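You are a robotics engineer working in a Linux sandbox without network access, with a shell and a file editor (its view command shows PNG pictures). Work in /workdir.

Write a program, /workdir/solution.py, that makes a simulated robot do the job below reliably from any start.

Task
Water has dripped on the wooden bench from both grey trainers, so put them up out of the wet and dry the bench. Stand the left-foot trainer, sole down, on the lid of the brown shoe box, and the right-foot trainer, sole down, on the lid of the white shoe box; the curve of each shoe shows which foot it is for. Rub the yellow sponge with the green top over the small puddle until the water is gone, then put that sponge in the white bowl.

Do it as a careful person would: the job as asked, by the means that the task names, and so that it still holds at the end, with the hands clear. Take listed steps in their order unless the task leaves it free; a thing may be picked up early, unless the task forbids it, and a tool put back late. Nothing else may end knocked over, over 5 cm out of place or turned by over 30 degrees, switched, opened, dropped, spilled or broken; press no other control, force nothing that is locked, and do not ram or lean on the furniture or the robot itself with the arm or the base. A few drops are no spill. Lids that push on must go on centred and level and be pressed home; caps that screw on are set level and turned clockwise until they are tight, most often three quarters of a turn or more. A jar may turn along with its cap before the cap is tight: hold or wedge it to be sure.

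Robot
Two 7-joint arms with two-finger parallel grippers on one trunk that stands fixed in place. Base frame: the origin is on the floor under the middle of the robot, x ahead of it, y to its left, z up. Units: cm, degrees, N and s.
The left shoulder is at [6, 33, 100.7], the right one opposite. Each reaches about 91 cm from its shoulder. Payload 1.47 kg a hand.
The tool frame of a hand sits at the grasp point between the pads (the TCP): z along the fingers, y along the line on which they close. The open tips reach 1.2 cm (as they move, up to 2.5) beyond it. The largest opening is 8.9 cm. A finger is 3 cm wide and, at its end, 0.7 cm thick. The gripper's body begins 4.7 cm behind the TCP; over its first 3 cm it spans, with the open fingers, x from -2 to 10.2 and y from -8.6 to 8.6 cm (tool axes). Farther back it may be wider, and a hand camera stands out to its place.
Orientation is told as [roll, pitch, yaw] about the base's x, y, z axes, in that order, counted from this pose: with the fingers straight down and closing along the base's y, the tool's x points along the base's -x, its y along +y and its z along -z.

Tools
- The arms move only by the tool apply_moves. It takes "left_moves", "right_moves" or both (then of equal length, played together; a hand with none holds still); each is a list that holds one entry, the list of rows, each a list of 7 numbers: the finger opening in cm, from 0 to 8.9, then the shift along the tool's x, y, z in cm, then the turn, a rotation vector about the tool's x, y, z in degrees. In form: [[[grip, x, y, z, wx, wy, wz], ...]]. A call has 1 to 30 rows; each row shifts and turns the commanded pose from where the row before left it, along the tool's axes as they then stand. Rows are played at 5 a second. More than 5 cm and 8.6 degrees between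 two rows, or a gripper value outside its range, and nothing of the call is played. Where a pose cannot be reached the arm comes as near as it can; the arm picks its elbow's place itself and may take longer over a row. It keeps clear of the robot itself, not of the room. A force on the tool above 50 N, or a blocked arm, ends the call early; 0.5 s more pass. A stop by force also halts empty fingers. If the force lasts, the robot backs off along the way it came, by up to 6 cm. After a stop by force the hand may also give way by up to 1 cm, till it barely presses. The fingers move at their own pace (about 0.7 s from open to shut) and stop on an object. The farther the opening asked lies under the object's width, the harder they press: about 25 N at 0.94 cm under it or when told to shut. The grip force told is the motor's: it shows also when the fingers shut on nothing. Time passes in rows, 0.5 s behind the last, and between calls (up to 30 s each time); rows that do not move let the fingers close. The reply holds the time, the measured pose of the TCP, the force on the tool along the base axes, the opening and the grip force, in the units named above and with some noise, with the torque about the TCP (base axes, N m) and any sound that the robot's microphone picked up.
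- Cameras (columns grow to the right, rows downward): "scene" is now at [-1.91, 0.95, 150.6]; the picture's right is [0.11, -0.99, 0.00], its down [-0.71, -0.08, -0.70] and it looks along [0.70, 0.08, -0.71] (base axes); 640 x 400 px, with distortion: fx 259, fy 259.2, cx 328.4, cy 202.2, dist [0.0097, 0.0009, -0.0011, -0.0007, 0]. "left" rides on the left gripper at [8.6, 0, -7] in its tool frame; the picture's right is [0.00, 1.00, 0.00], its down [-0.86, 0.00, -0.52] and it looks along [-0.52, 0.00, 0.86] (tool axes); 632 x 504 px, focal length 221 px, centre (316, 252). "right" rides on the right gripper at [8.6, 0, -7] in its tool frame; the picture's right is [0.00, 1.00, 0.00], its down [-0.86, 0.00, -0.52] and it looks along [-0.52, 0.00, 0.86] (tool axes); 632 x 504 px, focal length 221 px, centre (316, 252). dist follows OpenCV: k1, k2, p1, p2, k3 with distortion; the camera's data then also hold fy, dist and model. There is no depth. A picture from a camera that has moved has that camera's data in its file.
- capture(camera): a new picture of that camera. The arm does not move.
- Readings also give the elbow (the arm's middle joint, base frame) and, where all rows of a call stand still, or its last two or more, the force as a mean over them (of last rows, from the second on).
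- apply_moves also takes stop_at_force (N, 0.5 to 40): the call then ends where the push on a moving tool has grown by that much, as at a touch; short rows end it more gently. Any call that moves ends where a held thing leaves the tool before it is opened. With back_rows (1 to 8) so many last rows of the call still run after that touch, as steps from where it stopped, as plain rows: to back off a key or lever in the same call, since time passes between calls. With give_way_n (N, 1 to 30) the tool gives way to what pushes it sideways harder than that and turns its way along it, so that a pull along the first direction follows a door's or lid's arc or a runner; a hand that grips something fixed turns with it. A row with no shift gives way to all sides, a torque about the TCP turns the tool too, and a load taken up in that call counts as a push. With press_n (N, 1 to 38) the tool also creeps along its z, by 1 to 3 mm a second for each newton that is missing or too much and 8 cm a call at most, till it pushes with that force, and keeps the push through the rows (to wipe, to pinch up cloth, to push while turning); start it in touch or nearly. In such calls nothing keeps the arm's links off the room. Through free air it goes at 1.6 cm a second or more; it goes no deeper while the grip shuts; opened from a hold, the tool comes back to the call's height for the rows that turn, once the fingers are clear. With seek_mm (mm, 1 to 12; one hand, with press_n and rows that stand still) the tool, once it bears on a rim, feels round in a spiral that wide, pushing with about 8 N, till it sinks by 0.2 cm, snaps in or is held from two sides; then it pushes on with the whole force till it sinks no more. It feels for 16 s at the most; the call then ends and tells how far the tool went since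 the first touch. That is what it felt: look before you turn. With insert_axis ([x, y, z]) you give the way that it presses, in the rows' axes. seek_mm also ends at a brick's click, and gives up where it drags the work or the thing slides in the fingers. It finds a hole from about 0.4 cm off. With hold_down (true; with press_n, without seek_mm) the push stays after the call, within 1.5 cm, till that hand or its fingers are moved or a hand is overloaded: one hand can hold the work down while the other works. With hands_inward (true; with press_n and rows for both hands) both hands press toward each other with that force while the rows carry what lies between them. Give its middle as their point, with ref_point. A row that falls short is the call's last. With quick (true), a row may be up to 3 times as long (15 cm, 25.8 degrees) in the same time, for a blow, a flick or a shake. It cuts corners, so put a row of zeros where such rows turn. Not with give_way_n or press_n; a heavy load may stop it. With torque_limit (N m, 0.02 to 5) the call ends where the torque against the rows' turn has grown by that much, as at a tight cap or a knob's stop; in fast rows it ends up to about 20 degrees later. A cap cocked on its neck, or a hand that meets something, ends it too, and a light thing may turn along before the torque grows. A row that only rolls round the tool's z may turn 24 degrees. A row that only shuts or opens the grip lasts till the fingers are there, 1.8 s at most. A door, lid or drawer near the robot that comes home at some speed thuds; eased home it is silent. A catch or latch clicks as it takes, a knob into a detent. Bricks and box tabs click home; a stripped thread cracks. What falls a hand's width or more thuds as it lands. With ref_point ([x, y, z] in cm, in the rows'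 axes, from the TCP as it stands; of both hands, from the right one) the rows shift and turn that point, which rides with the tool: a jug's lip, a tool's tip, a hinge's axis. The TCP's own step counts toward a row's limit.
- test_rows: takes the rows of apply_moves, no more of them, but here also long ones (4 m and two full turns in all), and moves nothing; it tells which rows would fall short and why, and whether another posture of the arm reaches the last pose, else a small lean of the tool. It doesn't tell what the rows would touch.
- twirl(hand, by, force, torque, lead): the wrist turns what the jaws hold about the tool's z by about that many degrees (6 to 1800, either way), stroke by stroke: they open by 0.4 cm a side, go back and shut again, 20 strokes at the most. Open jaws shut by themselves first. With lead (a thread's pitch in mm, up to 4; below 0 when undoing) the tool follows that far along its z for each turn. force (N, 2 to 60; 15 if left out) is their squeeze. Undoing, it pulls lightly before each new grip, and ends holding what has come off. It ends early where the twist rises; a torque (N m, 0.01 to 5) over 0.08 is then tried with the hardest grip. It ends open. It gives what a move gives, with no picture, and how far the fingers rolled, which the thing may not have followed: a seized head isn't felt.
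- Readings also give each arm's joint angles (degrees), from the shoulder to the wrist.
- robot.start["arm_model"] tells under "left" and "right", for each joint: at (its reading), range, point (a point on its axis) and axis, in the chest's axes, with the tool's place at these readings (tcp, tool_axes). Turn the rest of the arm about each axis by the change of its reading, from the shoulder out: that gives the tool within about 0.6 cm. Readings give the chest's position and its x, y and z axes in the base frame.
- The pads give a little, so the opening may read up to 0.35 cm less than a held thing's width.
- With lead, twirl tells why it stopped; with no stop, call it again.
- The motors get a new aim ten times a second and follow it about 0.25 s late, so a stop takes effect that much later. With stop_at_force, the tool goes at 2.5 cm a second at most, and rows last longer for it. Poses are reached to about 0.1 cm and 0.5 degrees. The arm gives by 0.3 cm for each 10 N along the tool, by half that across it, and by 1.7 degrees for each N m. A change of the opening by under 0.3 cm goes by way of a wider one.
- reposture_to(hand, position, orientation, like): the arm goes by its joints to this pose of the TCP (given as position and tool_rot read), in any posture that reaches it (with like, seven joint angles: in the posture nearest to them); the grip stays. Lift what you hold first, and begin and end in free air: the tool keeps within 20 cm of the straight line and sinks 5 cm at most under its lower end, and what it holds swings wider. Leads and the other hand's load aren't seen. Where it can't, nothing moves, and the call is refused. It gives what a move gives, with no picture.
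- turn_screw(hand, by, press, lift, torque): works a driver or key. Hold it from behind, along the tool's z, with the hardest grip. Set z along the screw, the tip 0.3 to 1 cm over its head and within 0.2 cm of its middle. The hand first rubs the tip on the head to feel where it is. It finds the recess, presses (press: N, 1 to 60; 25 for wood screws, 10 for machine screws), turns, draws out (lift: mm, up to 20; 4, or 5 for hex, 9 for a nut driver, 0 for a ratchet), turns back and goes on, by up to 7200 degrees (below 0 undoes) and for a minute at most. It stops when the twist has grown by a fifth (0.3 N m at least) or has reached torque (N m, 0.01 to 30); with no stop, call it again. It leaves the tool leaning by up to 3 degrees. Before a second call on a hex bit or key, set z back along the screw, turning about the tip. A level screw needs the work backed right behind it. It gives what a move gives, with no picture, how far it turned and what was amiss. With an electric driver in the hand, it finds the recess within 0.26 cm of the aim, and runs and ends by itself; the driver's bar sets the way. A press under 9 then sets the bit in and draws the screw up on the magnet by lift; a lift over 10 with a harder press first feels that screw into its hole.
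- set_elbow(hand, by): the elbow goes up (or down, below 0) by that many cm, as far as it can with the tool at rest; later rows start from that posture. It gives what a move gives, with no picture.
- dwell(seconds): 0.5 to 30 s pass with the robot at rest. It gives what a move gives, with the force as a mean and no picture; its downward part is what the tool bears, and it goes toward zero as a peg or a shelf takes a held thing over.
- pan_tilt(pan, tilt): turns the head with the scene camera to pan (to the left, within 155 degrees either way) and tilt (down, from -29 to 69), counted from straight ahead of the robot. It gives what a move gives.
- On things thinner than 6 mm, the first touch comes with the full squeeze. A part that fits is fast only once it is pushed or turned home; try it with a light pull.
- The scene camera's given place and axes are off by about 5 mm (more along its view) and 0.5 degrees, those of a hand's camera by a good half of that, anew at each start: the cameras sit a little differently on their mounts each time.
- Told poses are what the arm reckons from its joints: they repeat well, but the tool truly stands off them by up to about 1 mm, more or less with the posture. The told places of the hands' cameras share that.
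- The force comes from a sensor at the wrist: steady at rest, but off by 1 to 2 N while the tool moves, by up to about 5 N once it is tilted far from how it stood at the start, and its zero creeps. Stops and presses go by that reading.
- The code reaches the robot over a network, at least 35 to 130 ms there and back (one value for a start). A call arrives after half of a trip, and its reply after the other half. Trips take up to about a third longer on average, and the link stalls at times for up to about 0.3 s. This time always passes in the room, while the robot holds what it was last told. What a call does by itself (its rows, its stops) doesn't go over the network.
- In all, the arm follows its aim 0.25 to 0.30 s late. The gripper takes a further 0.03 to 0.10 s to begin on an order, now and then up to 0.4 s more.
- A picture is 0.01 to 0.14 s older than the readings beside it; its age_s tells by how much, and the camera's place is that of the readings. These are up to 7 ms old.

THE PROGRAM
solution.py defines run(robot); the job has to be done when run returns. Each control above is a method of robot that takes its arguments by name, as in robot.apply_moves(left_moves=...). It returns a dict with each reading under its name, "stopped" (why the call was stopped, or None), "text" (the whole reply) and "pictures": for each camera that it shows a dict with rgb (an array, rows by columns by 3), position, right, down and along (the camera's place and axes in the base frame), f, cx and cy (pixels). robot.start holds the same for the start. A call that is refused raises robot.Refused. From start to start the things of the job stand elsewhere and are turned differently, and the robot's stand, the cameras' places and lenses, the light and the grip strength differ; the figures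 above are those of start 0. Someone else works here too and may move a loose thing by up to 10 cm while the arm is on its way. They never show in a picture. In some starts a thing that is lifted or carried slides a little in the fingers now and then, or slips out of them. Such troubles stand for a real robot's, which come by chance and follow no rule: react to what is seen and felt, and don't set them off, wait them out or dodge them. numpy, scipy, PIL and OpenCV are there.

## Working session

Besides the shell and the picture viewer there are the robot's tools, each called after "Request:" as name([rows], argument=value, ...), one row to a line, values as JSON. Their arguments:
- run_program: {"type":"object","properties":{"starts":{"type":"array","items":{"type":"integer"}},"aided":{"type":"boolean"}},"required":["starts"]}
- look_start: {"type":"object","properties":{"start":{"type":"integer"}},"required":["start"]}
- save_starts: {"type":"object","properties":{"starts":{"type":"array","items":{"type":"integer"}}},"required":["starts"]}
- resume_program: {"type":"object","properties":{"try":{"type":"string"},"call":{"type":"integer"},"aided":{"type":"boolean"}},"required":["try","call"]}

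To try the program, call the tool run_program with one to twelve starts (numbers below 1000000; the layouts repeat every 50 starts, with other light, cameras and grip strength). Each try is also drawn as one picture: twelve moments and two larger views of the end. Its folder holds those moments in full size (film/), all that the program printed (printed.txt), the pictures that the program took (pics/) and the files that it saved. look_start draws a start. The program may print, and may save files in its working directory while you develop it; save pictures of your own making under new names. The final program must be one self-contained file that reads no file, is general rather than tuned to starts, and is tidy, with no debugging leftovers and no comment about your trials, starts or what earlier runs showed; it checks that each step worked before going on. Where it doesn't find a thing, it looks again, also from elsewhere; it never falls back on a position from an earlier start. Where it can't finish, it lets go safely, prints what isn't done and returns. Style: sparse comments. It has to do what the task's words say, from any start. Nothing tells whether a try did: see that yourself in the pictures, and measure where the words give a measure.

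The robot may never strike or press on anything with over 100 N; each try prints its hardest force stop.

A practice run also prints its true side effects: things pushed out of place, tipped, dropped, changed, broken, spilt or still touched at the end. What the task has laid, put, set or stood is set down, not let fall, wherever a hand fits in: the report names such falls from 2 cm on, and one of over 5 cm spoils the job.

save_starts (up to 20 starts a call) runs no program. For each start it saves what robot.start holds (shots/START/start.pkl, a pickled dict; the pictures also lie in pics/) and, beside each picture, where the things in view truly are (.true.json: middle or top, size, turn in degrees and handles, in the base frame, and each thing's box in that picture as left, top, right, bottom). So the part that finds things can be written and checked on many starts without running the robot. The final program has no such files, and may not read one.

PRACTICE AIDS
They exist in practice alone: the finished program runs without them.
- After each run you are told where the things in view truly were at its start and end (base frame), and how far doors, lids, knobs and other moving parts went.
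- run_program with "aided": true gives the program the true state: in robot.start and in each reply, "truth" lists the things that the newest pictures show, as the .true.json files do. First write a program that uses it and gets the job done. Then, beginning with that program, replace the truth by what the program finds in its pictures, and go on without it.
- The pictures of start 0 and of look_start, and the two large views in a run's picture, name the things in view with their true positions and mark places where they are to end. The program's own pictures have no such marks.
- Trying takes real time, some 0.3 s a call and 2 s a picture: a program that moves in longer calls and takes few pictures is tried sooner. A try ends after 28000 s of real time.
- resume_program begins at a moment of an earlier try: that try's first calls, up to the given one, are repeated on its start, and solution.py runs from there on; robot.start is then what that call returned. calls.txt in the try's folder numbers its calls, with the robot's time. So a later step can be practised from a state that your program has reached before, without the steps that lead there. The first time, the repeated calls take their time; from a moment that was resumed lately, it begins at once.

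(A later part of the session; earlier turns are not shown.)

View /workdir/v/a.png

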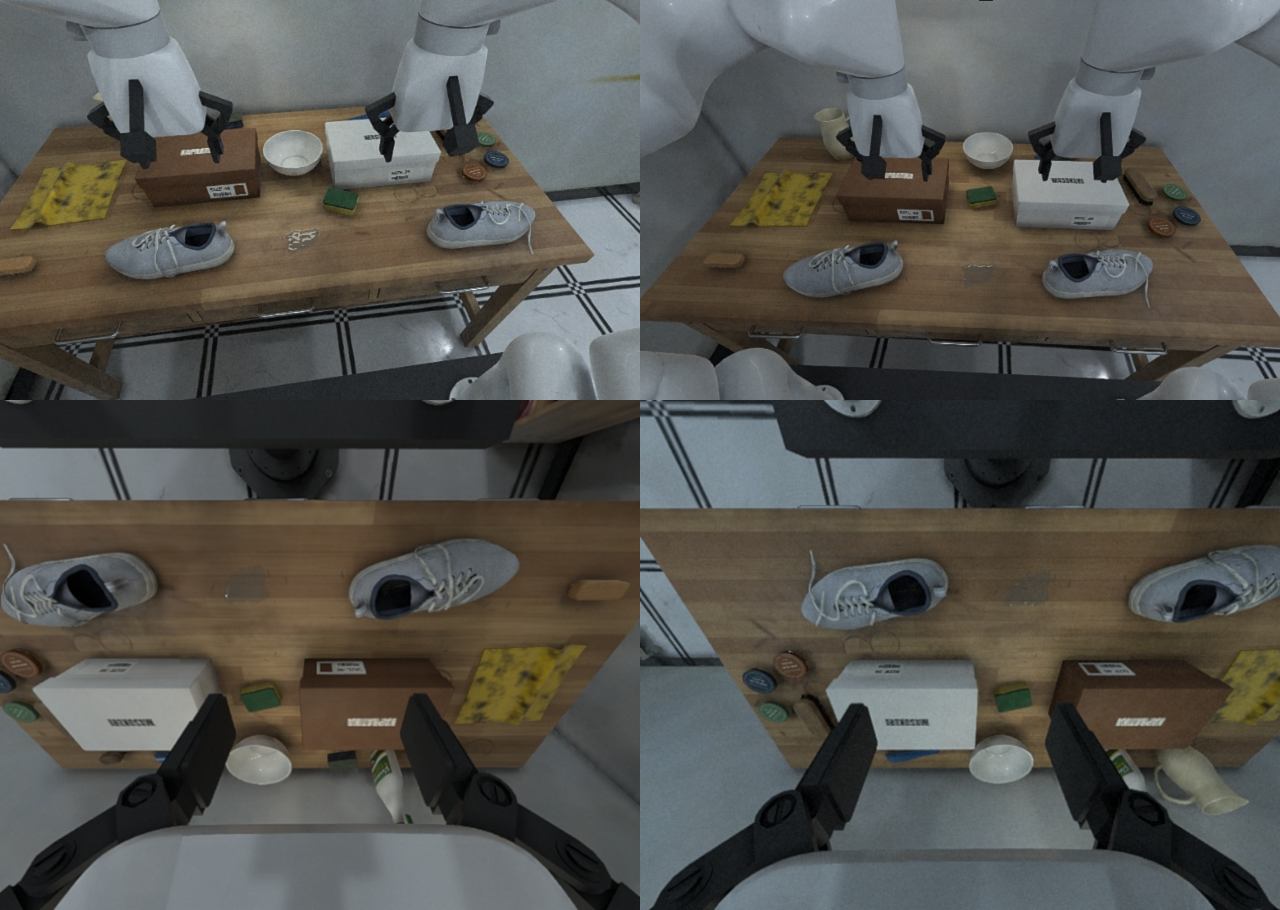

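```bash
cd /workdir; cat > base0.py <<'E'
import numpy as np, cv2, pickle, json
from scipy.spatial.transform import Rotation as Rot
DOWN = np.diag([-1.0, 1.0, -1.0])
def unit(v):
    v=np.asarray(v,float); return v/np.linalg.norm(v)
def rot(axis,deg): return Rot.from_rotvec(unit(axis)*np.radians(deg)).as_matrix()
def rz(d): return rot([0,0,1],d)
def from_rpy(r): return Rot.from_euler('xyz',r,degrees=True).as_matrix()@DOWN
def to_rpy(R): return Rot.from_matrix(R@DOWN).as_euler('xyz',degrees=True).tolist()
CAMP=np.array([8.6,0,-7.]); CAMR=np.array([[0,1,0],[-.856,0,-.517],[-.517,0,.856]]).T
def cam_pose(eye,target,down):
    a=unit(np.array(target,float)-eye); d=np.array(down,float); d=unit(d-a*(d@a)); r=np.cross(d,a)
    R=np.array([r,d,a]).T@CAMR.T
    R=Rot.from_matrix(R).as_matrix()
    return np.array(eye)-R@CAMP,R
class Arm:
    def __init__(s,ctx,name): s.c=ctx; s.n=name; s.grip=8.9
    @property
    def p(s): return np.array(s.c.last[s.n+'_position'],float)
    @property
    def R(s): return from_rpy(s.c.last[s.n+'_tool_rot'])
    def g(s,k): return s.c.last[s.n+'_'+k]
    def rows(s,p,R,step=4.0,turn=8.0,p0=None,R0=None):
        p0=s.p if p0 is None else p0; R0=s.R if R0 is None else R0
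        w=Rot.from_matrix(R0.T@R).as_rotvec(degrees=True); d=np.array(p)-p0
        n=int(max(1,np.ceil(np.linalg.norm(d)/step),np.ceil(np.linalg.norm(w)/turn)))
        out=[]
        for i in range(n):
            Ri=R0@Rot.from_rotvec(w*i/n,degrees=True).as_matrix()
            out.append([s.grip]+(Ri.T@d/n).tolist()+(w/n).tolist())
        return out
    def play(s,rows,**k):
        for i in range(0,len(rows),30):
            r=s.c.call('apply_moves',**{s.n+'_moves':[rows[i:i+30]]},**k)
            if r['stopped']: print('  stopped:',r['stopped']); break
        return r
    def go(s,p,R=None,step=4.0,turn=8.0,**k):
        return s.play(s.rows(p,s.R if R is None else R,step,turn),**k)
    def setgrip(s,g,n=1):
        s.grip=g; return s.play([[g,0,0,0,0,0,0]]*n)
    def jump(s,p,R,like=None):
        k={} if like is None else {'like':list(map(float,like))}
        return s.c.call('reposture_to',hand=s.n,position=list(map(float,p)),orientation=to_rpy(R),**k)
    def show(s,t=''):
        print(t,s.n,'t',s.c.last['time_s'],'p',s.g('position'),'r',s.g('tool_rot'),'F',s.g('ft_force'),'M',s.g('moment'),'o',s.g('opening'),s.g('finger_force'),'q',s.g('joint angles'))
class Ctx:
    def __init__(s,robot):
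        s.r=robot; s.last=dict(robot.start); s.L=Arm(s,'left'); s.R=Arm(s,'right')
    def call(s,name,**k):
        r=getattr(s.r,name)(**k); s.last.update(r); return r
    def pic(s,c): return s.call('capture',camera=c)['pictures'][c]
    def truth(s,name): return [t for t in s.last.get('truth',[]) if t['name']==name]
E
cat base0.py - > solution.py <<'E'
def run(robot):
    c=Ctx(robot)
    print(robot.start['truth'])
    shoes=sorted({tuple(t['centre']) for t in c.truth('trainer')},key=lambda t:-t[1])
    r=c.L.go([35,35,118],rz(90)@DOWN); print(r['text']); print(r.keys())
    r=c.R.go([35,-35,118],rz(-90)@DOWN)
    for arm,s,sg in ((c.L,shoes[0],1),(c.R,shoes[1],-1)):
        s=np.array(s)
        views=[(180,89,27)]+[(a,58,27) for a in (180,225,270,315,360,405,450)]+[(a,28,27) for a in (450,405,360,315,270,225,180)]
        for az,el,d in views:
            az=az*sg
            h=np.array([np.cos(np.radians(az)),np.sin(np.radians(az)),0])
            eye=s+d*(h*np.cos(np.radians(el))+np.array([0,0,np.sin(np.radians(el))]))
            e2=el-14
            p,R=cam_pose(eye,eye-(h*np.cos(np.radians(e2))+np.array([0,0,np.sin(np.radians(e2))])),-h*np.sin(np.radians(e2))+np.array([0,0,np.cos(np.radians(e2))]))
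            rows=arm.rows(p,R)
            t=robot.test_rows(**{arm.n+'_moves':[rows[:30]]})
            print(az,el,np.round(p,1),'TEST',{k:v for k,v in t.items() if k not in('truth',)})
            if p[2]<93: continue
            if 'short' in t['text'] and 'no row' not in t['text'].lower() and 'none' not in t['text'].lower():
                try: arm.jump(p,R)
                except robot.Refused as e: print('refused',e); continue
            else: arm.go(p,R)
            arm.show(); c.pic(arm.n)
        arm.go(arm.p+[0,0,10])
        arm.jump([30,55*sg,120],rz(90*sg)@DOWN)
    print(c.call('pan_tilt',pan=0,tilt=48)['text'])
    c.pic('scene')
E
```

```text
(no output)
```

Request:
run_program(starts=[18], aided=true)

```text
start 18: the program ran to its end; ended at 80 s after 95 calls; force stops 0; side effects: none; picture: runs/003_start18/film.png
truly, at the start (base frame, cm): trainer middle [48.9, 32.1, 83.8], turned 0.0 degrees; box lid middle [77.0, 26.0, 88.2], turned -90.0 degrees; trainer middle [46.9, -50.2, 83.8], turned -176.0 degrees; box lid middle [77.0, -28.0, 88.2], turned -90.0 degrees; sponge middle [61.2, -13.4, 79.6]; serving bowl middle [80.0, -1.0, 82.0], turned -90.0 degrees; shoelace middle [49.0, 33.8, 84.9]
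truly, at the end (base frame, cm): trainer middle [48.9, 32.1, 83.8], turned 0.0 degrees; box lid middle [77.0, 26.0, 88.2], turned -90.0 degrees; trainer middle [46.9, -50.2, 83.8], turned -176.0 degrees; box lid middle [77.0, -28.0, 88.2], turned -90.0 degrees; sponge middle [61.2, -13.4, 79.6]; serving bowl middle [80.0, -1.0, 82.0], turned -90.0 degrees; shoelace middle [47.7, -55.4, 83.9]
truly, parts that move: left drawer of the bench slides from 0 (shut) to 360 (open) mm: 0 at the start, 0 to 0 on the way, 0 at the end; middle drawer of the bench slides from 0 (shut) to 360 (open) mm: 0 at the start, 0 to 0 on the way, 0 at the end; right drawer of the bench slides from 0 (shut) to 360 (open) mm: 0 at the start, 0 to 0 on the way, 0 at the end
 [ 59.7 -50.2  97.6] TEST {'stopped': None, 'text': 'right hand would fall short: row 5, 6, 7, 8, 9, 10, 11, 12 (row 5: the arm is stretched; short by 1.3 cm and 7.0 degrees; no clear posture reaches the last pose from here; it does with the tool turned by [0.0, -30.0, 0.0] degrees about the base axes)', 'right hand would fall short': 'row 5, 6, 7, 8, 9, 10, 11, 12 (row 5: the arm is stretched; short by 1.3 cm and 7.0 degrees; no clear posture reaches the last pose from here; it does with the tool turned by [0.0, -30.0, 0.0] degrees about the base axes)', 'pictures': {}}
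refused it found no way there; nothing moved
-315 28 [ 56.  -41.1  97.6] TEST {'stopped': None, 'text': 'every row is in reach', 'every row is in reach': '', 'pictures': {}}
 right t 69.0 p [56.02, -41.4, 97.38] r [-0.1, -45.2, -135.2] F [-0.6, -0.3, 0.2] M [0.07, -0.08, 0.0] o 8.87 0.1 q [147.3, -58.8, -103.6, 66.8, -70.3, 134.6, -20.1]
-270 28 [ 46.9 -37.4  97.6] TEST {'stopped': None, 'text': 'every row is in reach', 'every row is in reach': '', 'pictures': {}}
 right t 71.1 p [46.83, -37.32, 97.59] r [0.8, -45.2, -90.4] F [0.0, 0.1, 0.2] M [0.05, -0.01, -0.01] o 8.87 0.0 q [114.8, -53.3, -73.8, 123.3, -75.5, 120.5, -34.5]
-225 28 [ 37.8 -41.1  97.6] TEST {'stopped': None, 'text': 'every row is in reach', 'every row is in reach': '', 'pictures': {}}
 right t 73.2 p [37.88, -41.11, 97.56] r [0.0, -44.5, -45.0] F [0.1, -0.1, 0.1] M [0.03, 0.01, -0.01] o 8.87 0.1 q [75.9, -90.0, -44.3, 165.7, -90.1, 111.8, -82.2]
-180 28 [ 34.1 -50.2  97.6] TEST {'stopped': None, 'text': 'every row is in reach', 'every row is in reach': '', 'pictures': {}}
 right t 75.3 p [34.03, -50.2, 97.61] r [0.1, -44.8, -0.1] F [0.1, -0.1, 0.3] M [0.01, 0.04, 0.0] o 8.87 0.0 q [22.2, -115.5, -64.3, 166.3, -76.7, 76.2, -173.0]
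time_s: 80.0
left_position: [30.02, 55.0, 120.03]
left_tool_rot: [-0.1, -0.1, 90.2]
left_ft_force: [0.1, 0.1, -0.5]
left_moment: [-0.02, 0.01, 0.0]
left_opening: 8.87
left_finger_force: 0.0
left_joint angles: [-25.5, -24.2, -11.4, 100.9, -4.8, 102.6, -126.8]
left_elbow: [-1.0, 30.8, 129.51]
right_position: [30.01, -55.0, 120.04]
right_tool_rot: [0.2, 0.1, -90.0]
right_ft_force: [0.0, -0.3, 0.0]
right_moment: [0.06, 0.0, 0.0]
right_opening: 8.87
right_finger_force: 0.0
right_joint angles: [22.0, -35.3, -37.6, 99.6, -21.6, 108.2, -107.2]
right_elbow: [-5.3, -41.0, 127.0]
chest position: [0.01, -0.02, 100.7]
chest axes: [[1.0, 0.0, 0.0], [0.0, 1.0, 0.0], [0.0, 0.0, 1.0]]
head pan, tilt: [0.0, 48.0]
```

```bash
cd /workdir; sed -n 2,22p runs/003_start18/printed.txt | cut -c1-600; ls runs/003_start18 runs/003_start18/pics | tr '\n' ' '; head -8 runs/003_start18/calls.txt | cut -c1-200
cat > mont.py <<'E'
import cv2,numpy as np,sys,os
out,cols,w=sys.argv[1],int(sys.argv[2]),int(sys.argv[3])
ims=[]
for f in sys.argv[4:]:
    im=cv2.imread(f); im=cv2.resize(im,(w,int(im.shape[0]*w/im.shape[1])),interpolation=cv2.INTER_AREA if w<im.shape[1] else cv2.INTER_CUBIC)
    cv2.putText(im,os.path.basename(f)[:-4],(3,14),0,0.45,(0,255,0),1); ims.append(im)
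h=max(i.shape[0] for i in ims)
ims=[np.pad(i,((0,h-i.shape[0]),(0,0),(0,0))) for i in ims]
while len(ims)%cols: ims.append(ims[0]*0)
cv2.imwrite(out,np.vstack([np.hstack(ims[k:k+cols]) for k in range(0,len(ims),cols)]))
E
python3 mont.py v/a.png 4 400 runs/003_start18/pics/*left.png
```

```text
time_s: 3.1
left_position: [34.97, 35.08, 118.01]
left_tool_rot: [-0.2, 0.2, 90.2]
left_ft_force: [0.0, -0.2, -0.1]
left_moment: [0.02, -0.01, 0.0]
left_opening: 8.87
left_finger_force: 0.0
left_joint angles: [19.1, -32.8, -14.0, 110.0, -7.5, 101.7, -84.2]
left_elbow: [-4.5, 37.97, 128.11]
right_position: [33.95, -19.56, 120.29]
right_tool_rot: [0.0, 0.0, 0.0]
right_ft_force: [-0.1, 0.0, 0.1]
right_moment: [0.01, -0.01, 0.0]
right_opening: 8.87
right_finger_force: 0.0
right_joint angles: [66.7, -30.2, -25.0, 101.7, -12.8, 105.7, -138.8]
right_elbow: [3.81, -43.59, 128.4]
left joints allow a turn about the tool's z of: [170.0, -350.0]
chest position: [0.01, -0.02, 100.7]
chest axes: [[1.0, 0.0, 0.0], [0.0, 1.0, 0.0], [0.0, 0.0, 1.0]]
head pan, tilt: [-7.8, 48.3]
runs/003_start18: calls.txt film film.png pics printed.txt solution.py  runs/003_start18/pics: 000_left.json 000_left.png 000_right.json 000_right.png 000_scene.json 000_scene.png 006_left.json 006_left.png 010_left.json 010_left.png 013_left.json 013_left.png 016_left.json 016_left.png 020_left.json 020_left.png 023_left.json 023_left.png 026_left.json 026_left.png 030_left.json 030_left.png 033_left.json 033_left.png 037_left.json 037_left.png 042_left.json 042_left.png 046_left.json 046_left.png 049_left.json 049_left.png 052_left.json 052_left.png 059_right.json 059_right.png 062_right.json 062_right.png 065_right.json 065_right.png 069_right.json 069_right.png 072_right.json 072_right.png 075_right.json 075_right.png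 079_right.json 079_right.png 082_right.json 082_right.png 085_right.json 085_right.png 093_right.json 093_right.png 096_right.json 096_right.png 099_right.json 099_right.png 103_right.json 103_right.png 107_scene.json 107_scene.png 1 3.1 s apply_moves
2 6.2 s apply_moves
3 6.3 s test_rows
4 9.6 s apply_moves
5 9.7 s capture
6 9.8 s test_rows
7 12.4 s apply_moves
8 12.6 s capture
```

View /workdir/v/a.png

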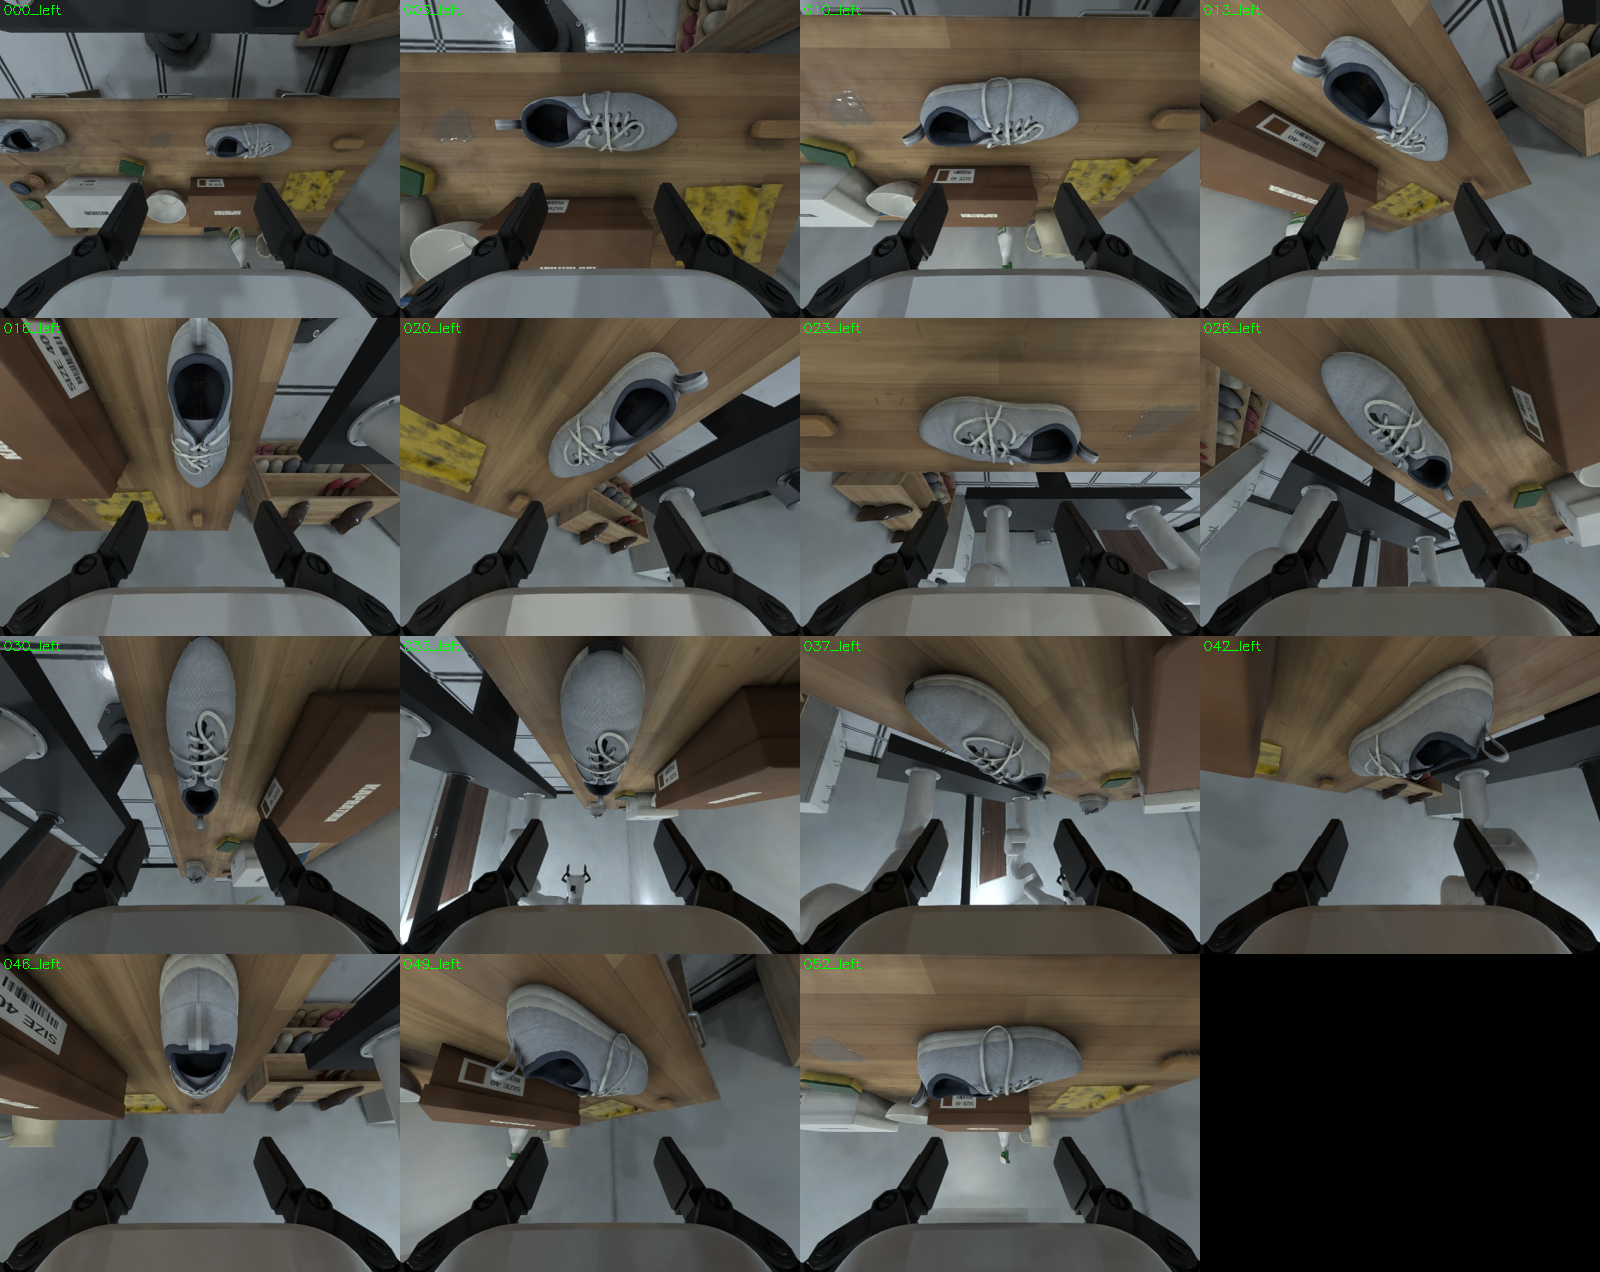

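```bash
cd /workdir; python3 -c "
import cv2,numpy as np
P='runs/003_start18/pics/'
a=cv2.imread(P+'006_left.png')[90:290,0:500]; b=cv2.imread(P+'059_right.png')[90:290,100:600]
c=cv2.imread(P+'107_scene.png')
cv2.imwrite('v/a.png',np.vstack([cv2.resize(a,(1000,400),interpolation=cv2.INTER_CUBIC),cv2.resize(b,(1000,400),interpolation=cv2.INTER_CUBIC),cv2.resize(c,(1000,625),interpolation=cv2.INTER_CUBIC)]))
"; sed -n 23,24p runs/003_start18/printed.txt | cut -c1-700; cat runs/003_start18/pics/006_left.json; grep -c refused runs/003_start18/printed.txt
```

```text
dict_keys(['stopped', 'text', 'time_s', 'left_position', 'left_tool_rot', 'left_ft_force', 'left_moment', 'left_opening', 'left_finger_force', 'left_joint angles', 'left_elbow', 'right_position', 'right_tool_rot', 'right_ft_force', 'right_moment', 'right_opening', 'right_finger_force', 'right_joint angles', 'right_elbow', "left joints allow a turn about the tool's z of", 'chest position', 'chest axes', 'head pan, tilt', 'truth', 'pictures'])
180 89 [ 54.7  32.1 101.7] TEST {'stopped': None, 'text': 'every row is in reach', 'every row is in reach': '', 'pictures': {}}
{"position": [48.39, 32.09, 110.69], "right": [-0.0008, 1.0, 0.0024], "down": [0.9661, 0.0001, 0.258], "along": [0.258, 0.0026, -0.9661], "f": 220.9, "cx": 316.0, "cy": 252.0, "age_s": 0.032}3
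```

View /workdir/v/a.png

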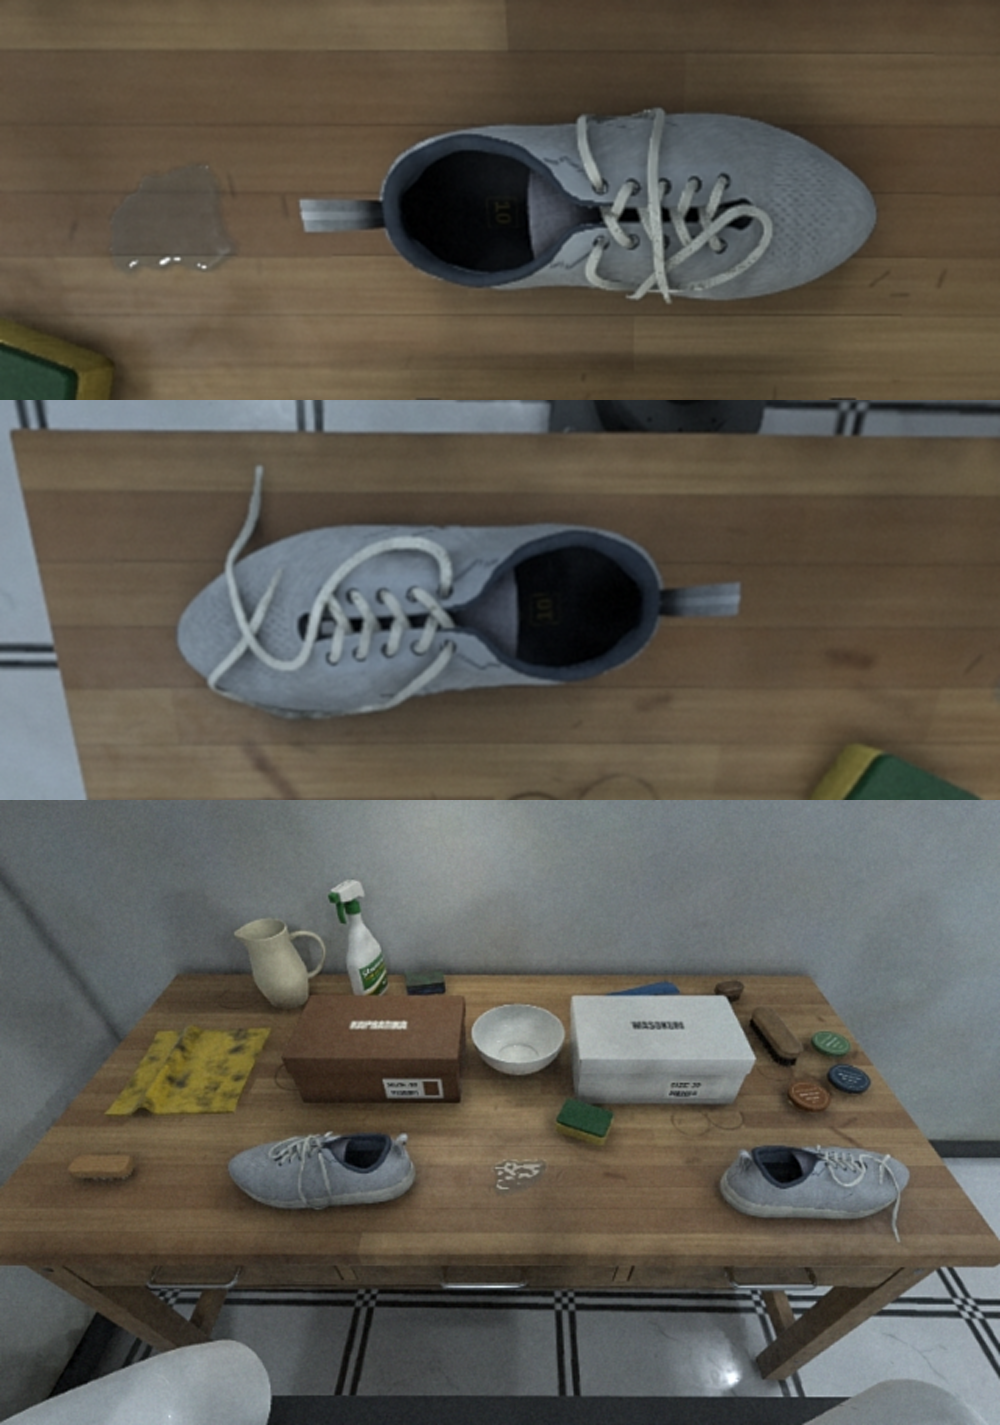

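```bash
cd /workdir; cat > ut.py <<'E'
import cv2,json,glob,numpy as np
from scipy.spatial.transform import Rotation as Rot
def load(f):
    d=json.load(open(f[:-4]+'.json')); d={k:(np.array(v,float) if isinstance(v,list) else v) for k,v in d.items()}
    d['rgb']=cv2.imread(f)[:,:,::-1].copy(); d['name']=f; return d
def proj(c,P):
    q=(np.asarray(P,float)-c['position'])@np.array([c['right'],c['down'],c['along']]).T
    z=np.maximum(q[...,2],1e-3); x=q[...,0]/z; y=q[...,1]/z
    if 'dist' in c:
        k1,k2,p1,p2,k3=c['dist']; r=np.minimum(x*x+y*y,4); g=1+r*(k1+r*(k2+r*k3))
        x,y=x*g+2*p1*x*y+p2*(r+2*x*x),y*g+p1*(r+2*y*y)+2*p2*x*y
    return np.stack([c['cx']+c['f']*x,c['cy']+c.get('fy',c['f'])*y],-1)-0.5
def rz(d): return Rot.from_euler('z',d,degrees=True).as_matrix()
def warm(rgb,s=0.7):
    L=np.log(cv2.GaussianBlur(rgb.astype(np.float32),(0,0),s)+6); return L[...,0]-L[...,2]
E
cat > carve.py <<'E'
from ut import *
from scipy.ndimage import map_coordinates
st=0.2
X,Y,Z=np.meshgrid(np.arange(-7,7.01,st),np.arange(-17,17.01,st),np.arange(0.1,12.5,st),indexing='ij')
G=np.stack([X,Y,Z],-1).reshape(-1,3)
outs=[]
for side,c,yaw,m in (('left',[48.9,32.1,78],0,1),('right',[46.9,-50.2,78],-176,-1)):
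    P=(G*[m,1,1])@rz(yaw).T+c
    bad=np.zeros(len(G),int)
    for f in sorted(glob.glob(f'runs/003_start18/pics/*_{side}.png'))[1:]:
        cam=load(f); w=warm(cam['rgb']); u=proj(cam,P)
        bad+=map_coordinates(w,[u[:,1],u[:,0]],order=1,cval=0)>0.25
    occ=(bad==0).reshape(X.shape); np.save(f'occ_{side}.npy',occ)
    print(side,G[bad==0].min(0),G[bad==0].max(0))
    top=(occ*Z).max(2)
    row=[cv2.applyColorMap((top.T[::-1]*20).astype(np.uint8),cv2.COLORMAP_TURBO)]
    for z in (0.3,1.5,3,4.5,6,7,8,9):
        row.append(cv2.cvtColor(occ[:,:,int(z/st)].T[::-1].astype(np.uint8)*200,cv2.COLOR_GRAY2BGR))
    for r in row: r[:,35]=(0,0,255); r[10::25]=(0,120,0)
    outs.append(np.hstack(row))
    row=[cv2.cvtColor(occ[:,int((y+17)/st)].T[::-1].astype(np.uint8)*200,cv2.COLOR_GRAY2BGR) for y in (-13,-11,-9,-7,-5,-3,0,4,9)]
    for r in row: r[:,35]=(0,0,255); r[::-1][::25]=(0,120,0)
    outs.append(np.hstack(row))
cv2.imwrite('v/a.png',cv2.resize(np.vstack(outs),None,fx=2,fy=2,interpolation=cv2.INTER_NEAREST))
E
python3 carve.py
```

```text
left [ -6.4 -16.    0.1] [ 6.2 15.4 11.9]
right [ -7.  -15.    0.1] [ 7.  17.  12.3]
```

View /workdir/v/a.png

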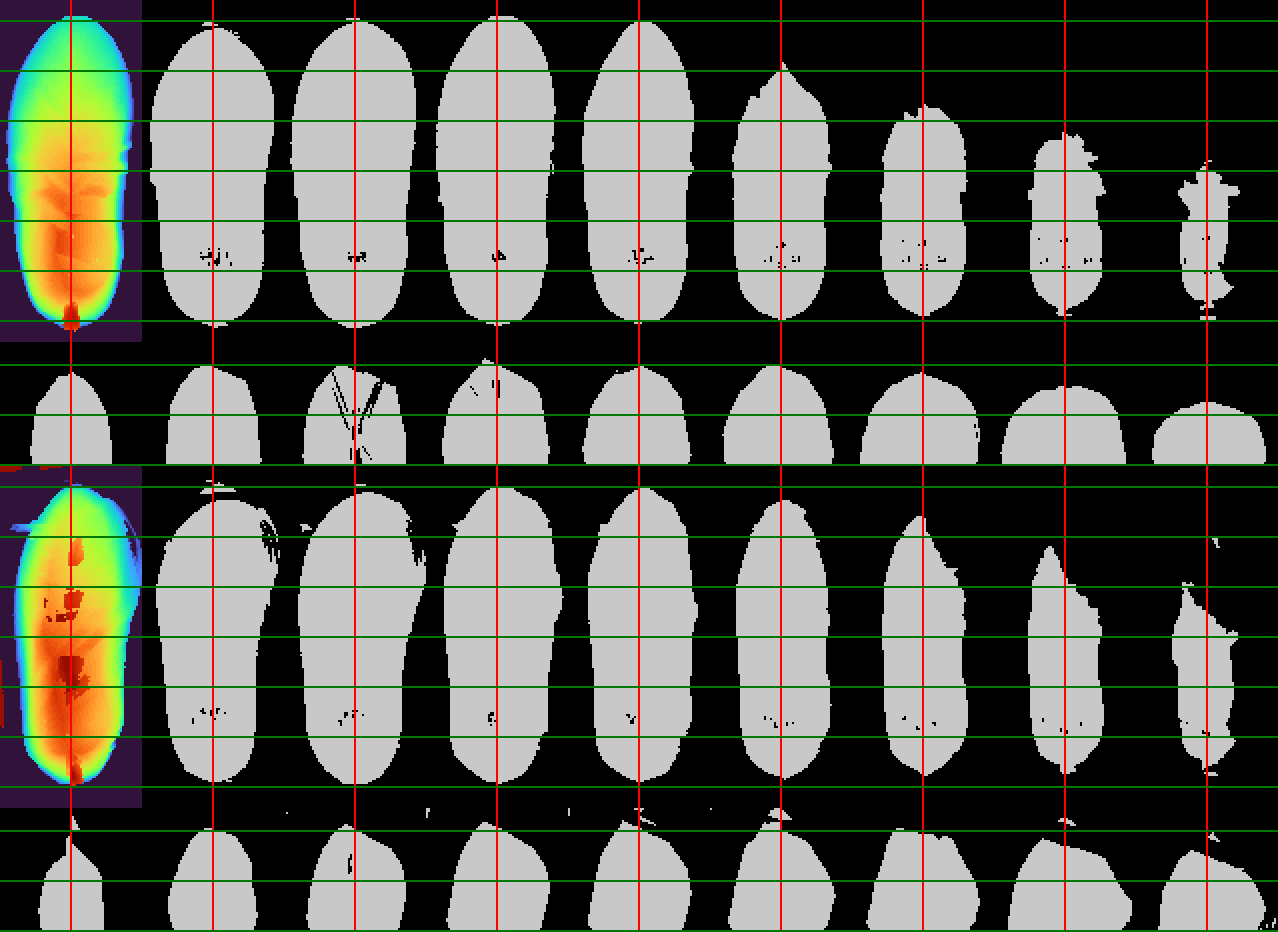

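```bash
cd /workdir; cat > ba.py <<'E'
from ut import *
from scipy.optimize import least_squares
import itertools,pickle
def corr(c,x):
    A=np.array([c['right'],c['down'],c['along']]).T; B=A@Rot.from_rotvec(x[3:6],degrees=True).as_matrix()
    d=dict(c); d.update(position=c['position']+A@x[:3],right=B[:,0],down=B[:,1],along=B[:,2]); return d
def rays(c,u):
    q=np.c_[(u[:,0]+.5-c['cx'])/c['f'],(u[:,1]+.5-c['cy'])/c['f'],np.ones(len(u))]
    d=q@np.array([c['right'],c['down'],c['along']]); return d/np.linalg.norm(d,axis=1)[:,None]
def calib(files):
    cams=[load(f) for f in files]; sift=cv2.SIFT_create(contrastThreshold=0.015)
    m=np.zeros((504,632),np.uint8); m[:280]=255
    ks=[sift.detectAndCompute(cv2.cvtColor(c['rgb'],cv2.COLOR_RGB2GRAY),m) for c in cams]
    pairs=[]
    for i,j in itertools.combinations(range(len(cams)),2):
        mm=[a for a,b in cv2.BFMatcher().knnMatch(ks[i][1],ks[j][1],k=2) if a.distance<0.72*b.distance]
        if len(mm)>5: pairs.append((i,j,np.array([ks[i][0][a.queryIdx].pt for a in mm]),np.array([ks[j][0][a.trainIdx].pt for a in mm])))
    def res(x):
        cs=[corr(c,x) for c in cams]; o=[]
        for i,j,a,b in pairs:
            ra,rb=rays(cs[i],a),rays(cs[j],b); t=cs[j]['position']-cs[i]['position']
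            n=np.cross(ra,t); n/=np.linalg.norm(n,axis=1)[:,None]; o.append((n*rb).sum(1)*221)
        return np.concatenate(o)
    x=np.zeros(6)
    for fs in (3,1,0.5): x=least_squares(res,x,loss='cauchy',f_scale=fs).x
    r=res(x); print(np.round(x,2),len(r),np.median(abs(res(x*0))),np.median(abs(r)))
    return [corr(c,x) for c in cams]
if __name__=='__main__':
    pickle.dump({s:calib(sorted(glob.glob(f'runs/003_start18/pics/*_{s}.png'))) for s in('left','right')},open('cams18.pkl','wb'))
E
python3 ba.py
sed -i "s/for f in sorted.*/for cam in __import__('pickle').load(open('cams18.pkl','rb'))[side]:/; s/cam=load(f); //; s/w=warm(cam\['rgb'\]);/w=warm(cam['rgb'])*(cv2.blur(cam['rgb'][...,0],(7,7))>35);/" carve.py; python3 carve.py
```

```text
[-0.04  0.15  0.27 -0.   -0.01  0.1 ] 1767 18.691402284806895 19.058311638867256
[ 0.35 -0.05 -0.05  0.34  0.49  0.01] 2118 18.51928811195785 17.898126608745994
left [ -6.2 -15.6   0.1] [ 6.2 15.4 12.3]
right [ -7.  -15.4   0.1] [ 7.  17.  12.3]
```

View /workdir/v/a.png

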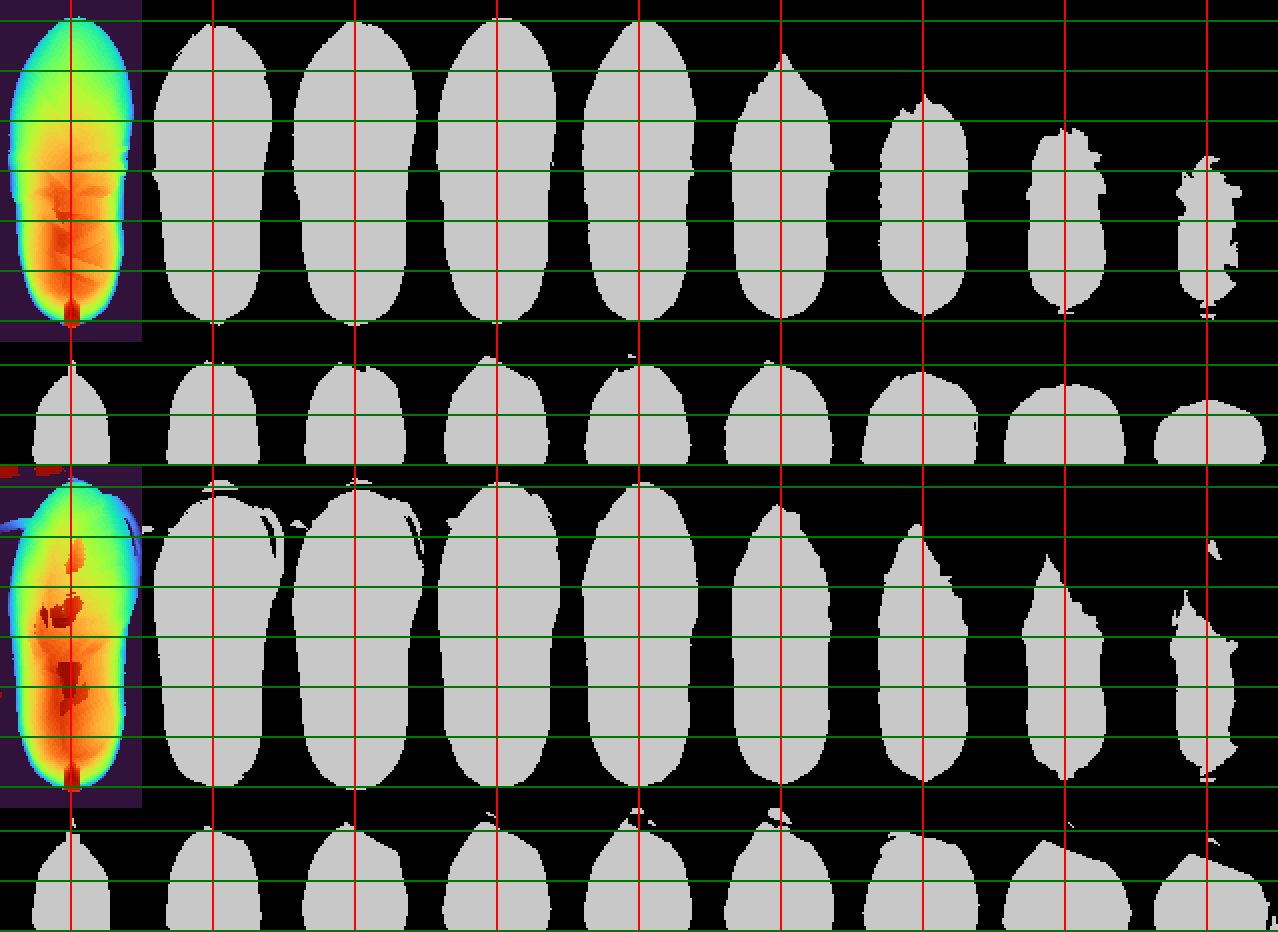

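```bash
cd /workdir; cat > sweep.py <<'E'
from ut import *
import pickle
from scipy.ndimage import map_coordinates, gaussian_filter, median_filter
C=pickle.load(open('cams18.pkl','rb'))
st=0.1
X,Y=np.meshgrid(np.arange(-7,7.01,st),np.arange(17,-17.01,-st))
zs=np.arange(1,12.01,0.1); outs=[]
for side,c,yaw,m in (('left',[48.9,32.1,78],0,1),('right',[46.9,-50.2,78],-176,-1)):
    cams=[k for k in C[side][1:] if k['position'][2]>103]
    cost=[];cols=[]
    for z in zs:
        P=np.stack([X*m,Y,X*0+z],-1)@rz(yaw).T+c
        I=[]
        for k in cams:
            u=proj(k,P).astype(np.float32); I.append(cv2.remap(k['rgb'],u[...,0],u[...,1],cv2.INTER_LINEAR).astype(np.float32))
        cols.append(I[0])
        d=np.array([gaussian_filter(np.abs(np.log(i+15)-np.log(I[0]+15)).sum(-1),3) for i in I[1:]])
        cost.append(np.sort(d,0)[:4].mean(0))
    k=np.argmin(cost,0); H=zs[k]; cols=np.array(cols)
    np.save(f'H_{side}.npy',H)
    tex=np.take_along_axis(cols,k[None,...,None],0)[0]; np.save(f'T_{side}.npy',tex)
    outs+= [cv2.applyColorMap((H*21).astype(np.uint8),cv2.COLORMAP_TURBO),np.clip(tex[...,::-1]*1.6,0,255).astype(np.uint8)]
    print(side); print('   x',np.arange(-4.5,4.6,0.5))
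    for y in list(range(-15,1))+[2,4,6,8,10,12,14]: print(y,' '.join('%4.1f'%H[int(round((17-y)/st)),int(round((x+7)/st))] for x in np.arange(-4.5,4.6,0.5))) if side=='left' else 0
for o in outs: o[::10,::10]=(0,0,255); o[20::50]=(0,255,0); o[:,70]=(0,255,0)
cv2.imwrite('v/a.png',cv2.resize(np.hstack(outs),None,fx=2.4,fy=2.4))
E
python3 sweep.py
```

```text
left
   x [-4.5 -4.  -3.5 -3.  -2.5 -2.  -1.5 -1.  -0.5  0.   0.5  1.   1.5  2.
  2.5  3.   3.5  4.   4.5]
-15  6.4  6.9  7.3  8.1  9.2 10.7 11.7 12.0 11.5 11.4 11.4 11.5  8.7  8.7  9.0  9.9 10.0 10.9  8.1
-14  7.1  7.4  7.6  8.1  8.4  8.8  9.7 10.7 11.1 11.1 11.3 11.5  9.1 10.0  9.3  9.9  9.0 10.9  8.1
-13  7.2  7.8  8.2  8.5  8.9  9.2  9.6 10.4 11.5 11.8 11.7 11.5 10.3 12.0 10.5  9.8  9.3  8.7  8.1
-12  7.3  8.1  8.8  9.2 10.2 11.0 11.1 12.0  9.6  6.0  6.0  9.5  9.3  9.2 11.3 10.5  9.9  9.0  8.4
-11  7.6 10.9 11.5  3.6  3.5  3.4  3.7  3.8  6.9  4.3  4.1  4.1  4.5  5.0 11.7 11.0 10.2  9.5  8.4
-10 10.3 10.9  7.9  8.2  4.2  4.3  3.5  3.3  3.4  3.3  3.8  5.0  5.2  7.7  7.8 12.0 12.0 10.1  9.4
-9 10.4  7.8  7.8  7.8  4.8  4.9  3.8  2.9  2.9  2.9  2.9  3.0  6.0  6.4  7.4  7.3 12.0 11.5 11.0
-8 10.4  7.7  7.7  7.8  5.5  5.4  3.8  3.0  2.9  6.4  3.8  2.9  6.4  7.4  8.7  7.8  7.7 11.7 11.4
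-7  3.5  7.8  7.8  7.9  8.0  5.4  5.0  3.8  4.2  5.1  4.8  4.6  7.3  5.6  9.3  8.1  7.9 11.5 11.0
-6  2.9  4.8  8.1  8.2  8.3  8.5  9.2  9.7  8.8  8.8  8.8  8.8  8.7  8.4  8.4  8.4  8.2  8.0  2.1
-5  2.0  1.5  1.7  1.0  8.6  8.6  8.5  8.7  8.8  8.9  8.9  8.8  8.6  8.4  8.6  8.5  8.3  5.9 10.5
-4  1.6  7.2  7.8  8.3  8.8  3.5  9.2  9.2  8.9  9.0  9.0  9.1  9.2  9.1  8.9  8.6  7.7  5.6  1.9
-3  3.8  1.1  8.4  8.2  8.9  9.0  9.3  9.5  9.5  8.8  8.9  9.5  9.4  9.3  8.9  8.9  8.4  5.6 10.7
-2  1.0  1.0  1.0  1.0  9.4  9.5  9.4  9.4  9.5  8.9  9.4  9.4  9.4  9.5  9.5  9.3  8.8  1.0 10.7
-1  1.0  5.8  6.3  7.6  7.9  8.7  9.0  9.2  9.2  9.1  9.1  9.3  9.2  9.0  8.4  7.7  7.6  7.5 11.0
0  1.2  1.4  7.2  7.8  8.2  8.7  8.7  8.9  8.8  8.7  8.7  8.7  8.9  8.5  8.5  7.3  6.8  6.9  1.0
2  6.5  6.9  7.3  7.6  7.7  7.9  8.0  8.0  8.1  7.9  7.9  8.0  8.0  7.9  7.9  7.9  7.6  7.3 11.1
4  4.4  5.1  6.0  7.0  7.8  8.4  9.0  7.5  7.3  7.3  9.9  7.6  7.9  7.9  7.8  8.0  8.0  1.3  1.3
6  1.7  6.0  6.4  6.7  7.3  7.7  8.5  9.1 11.5 11.7 12.0  1.2  6.7  6.8  6.5  6.5  1.0  1.0  6.4
8 12.0  5.1  5.5  6.3  6.8  7.0  7.5  8.0  8.1  8.9  9.5  6.4  6.3  6.3  6.3  6.3  6.3  6.0  4.3
10  9.7  1.0  1.6  2.5  5.8  6.2  6.6  7.0  1.3  2.0  2.6  3.5  3.4  3.3  7.0  2.5  2.5  3.7  3.6
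12 12.0 11.2 11.4 12.0  1.5  1.8  2.1  1.4  6.3  3.1  1.6  6.8  1.3  1.1  1.0  2.2  3.8  3.7 12.0
14 12.0 12.0 12.0 11.9 12.0 11.7 12.0  3.1  4.8  5.0  1.0  1.2  4.7  4.4 11.5 11.9 11.9 11.9 11.5
right
   x [-4.5 -4.  -3.5 -3.  -2.5 -2.  -1.5 -1.  -0.5  0.   0.5  1.   1.5  2.
  2.5  3.   3.5  4.   4.5]
```

View /workdir/v/a.png

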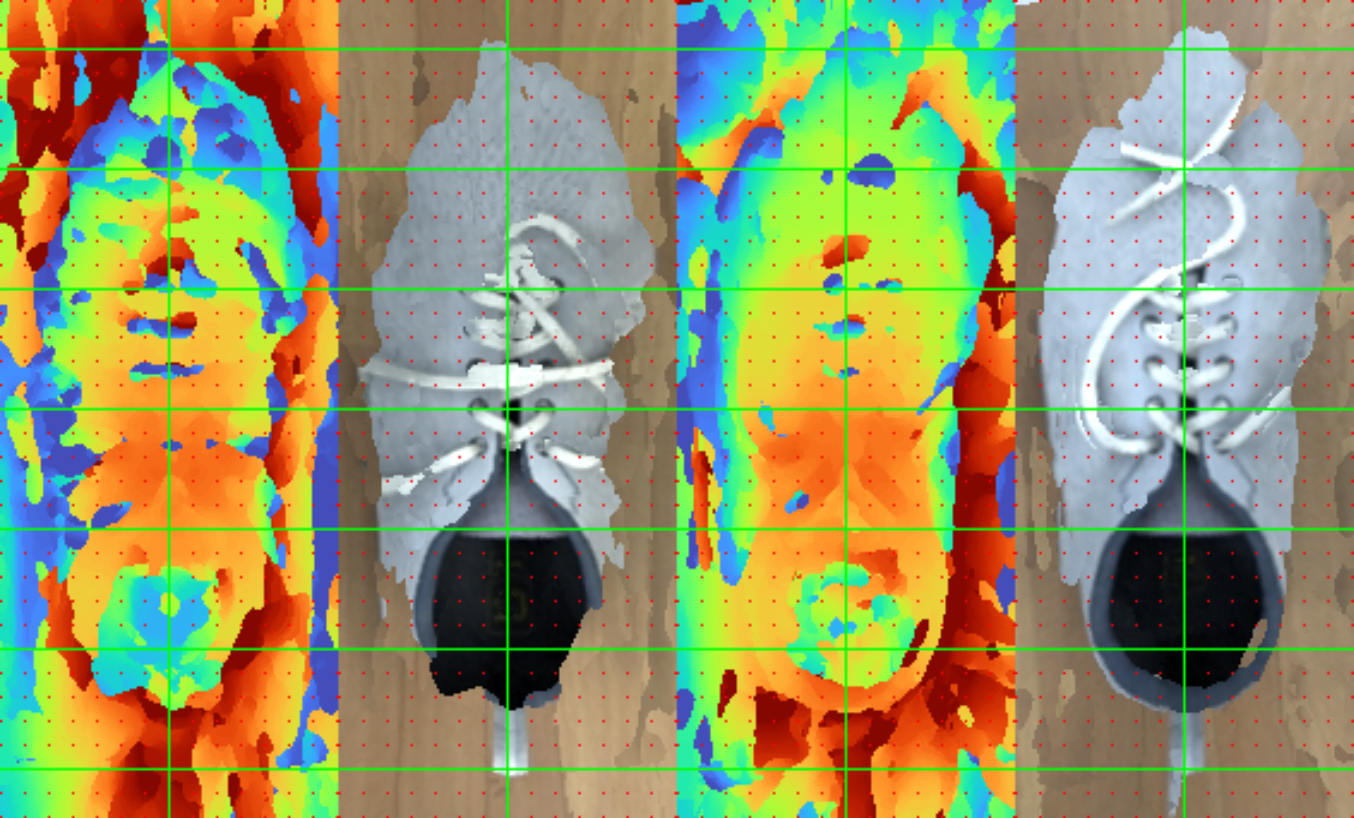

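```bash
cd /workdir; cat base0.py - > solution.py <<'E'
def run(robot):
    c=Ctx(robot); L,R=c.L,c.R
    shoes=sorted({(tuple(t['centre']),t['yaw']) for t in c.truth('trainer')},key=lambda t:-t[0][1])
    lids=sorted({tuple(t['centre']) for t in c.truth('box lid')},key=lambda t:-t[1])
    L.go([40,20,105],rz(90)@DOWN)
    p,Q=cam_pose(np.array([40,-18,114]),[40,20,124],[0,0,1]); R.jump(p,Q); R.show()
    def rec(n):
        pickle.dump((c.pic('right'),L.p,L.R,L.g('joint angles')),open(n+'.pkl','wb'))
    rec('g0'); L.setgrip(5.5); rec('g1'); L.setgrip(0); rec('g2'); L.setgrip(8.9)
    L.go([40,20,105],rz(180)@DOWN); rec('g3')
    R.jump([30,-50,120],rz(-90)@DOWN)
    def tr(t):
        c.pic('scene'); print(t,[(k['centre'],k['yaw'],k['tilt'],k['foot_top_z']) for k in c.truth('trainer')])
    for arm,(s,yaw),lid,m,flip in ((L,shoes[0],lids[0],1,90),(R,shoes[1],lids[1],-1,90)):
        S=rz(yaw); s=np.array([s[0],s[1],78.])
        g=s+S@[-3.7*m,-8,6.3]; G=S@rz(flip)@DOWN
        arm.grip=4.5
        arm.go(g+[0,0,15],G); arm.show('above')
        arm.go(g+[0,0,5],G); arm.go(g,G,stop_at_force=5); arm.show('down'); c.pic(arm.n); tr('down')
        arm.setgrip(0); arm.show('shut'); tr('shut')
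        arm.go(g+[0,0,3],G,step=1); arm.show('up3'); tr('up3')
        arm.go(g+[0,0,17],G,step=2); c.call('dwell',seconds=1); arm.show('up'); tr('up'); c.pic(arm.n)
        S2=rz(0 if m>0 else 180); g2=np.array([lid[0]-2,lid[1],90])+S2@[-3.7*m,-8,6.3]; G2=S2@rz(flip)@DOWN
        arm.go(g2+[0,0,4],G2,step=2.5); arm.show('over'); tr('over')
        arm.go(g2+[0,0,-1],G2,step=0.5,stop_at_force=4); arm.show('set'); tr('set')
        arm.setgrip(4); arm.show('open'); tr('open')
        arm.go(arm.p+[0,0,6],stop_at_force=5); arm.show('out'); tr('out')
        arm.go(arm.p+[-25,0,8])
E
```

```text
(no output)
```

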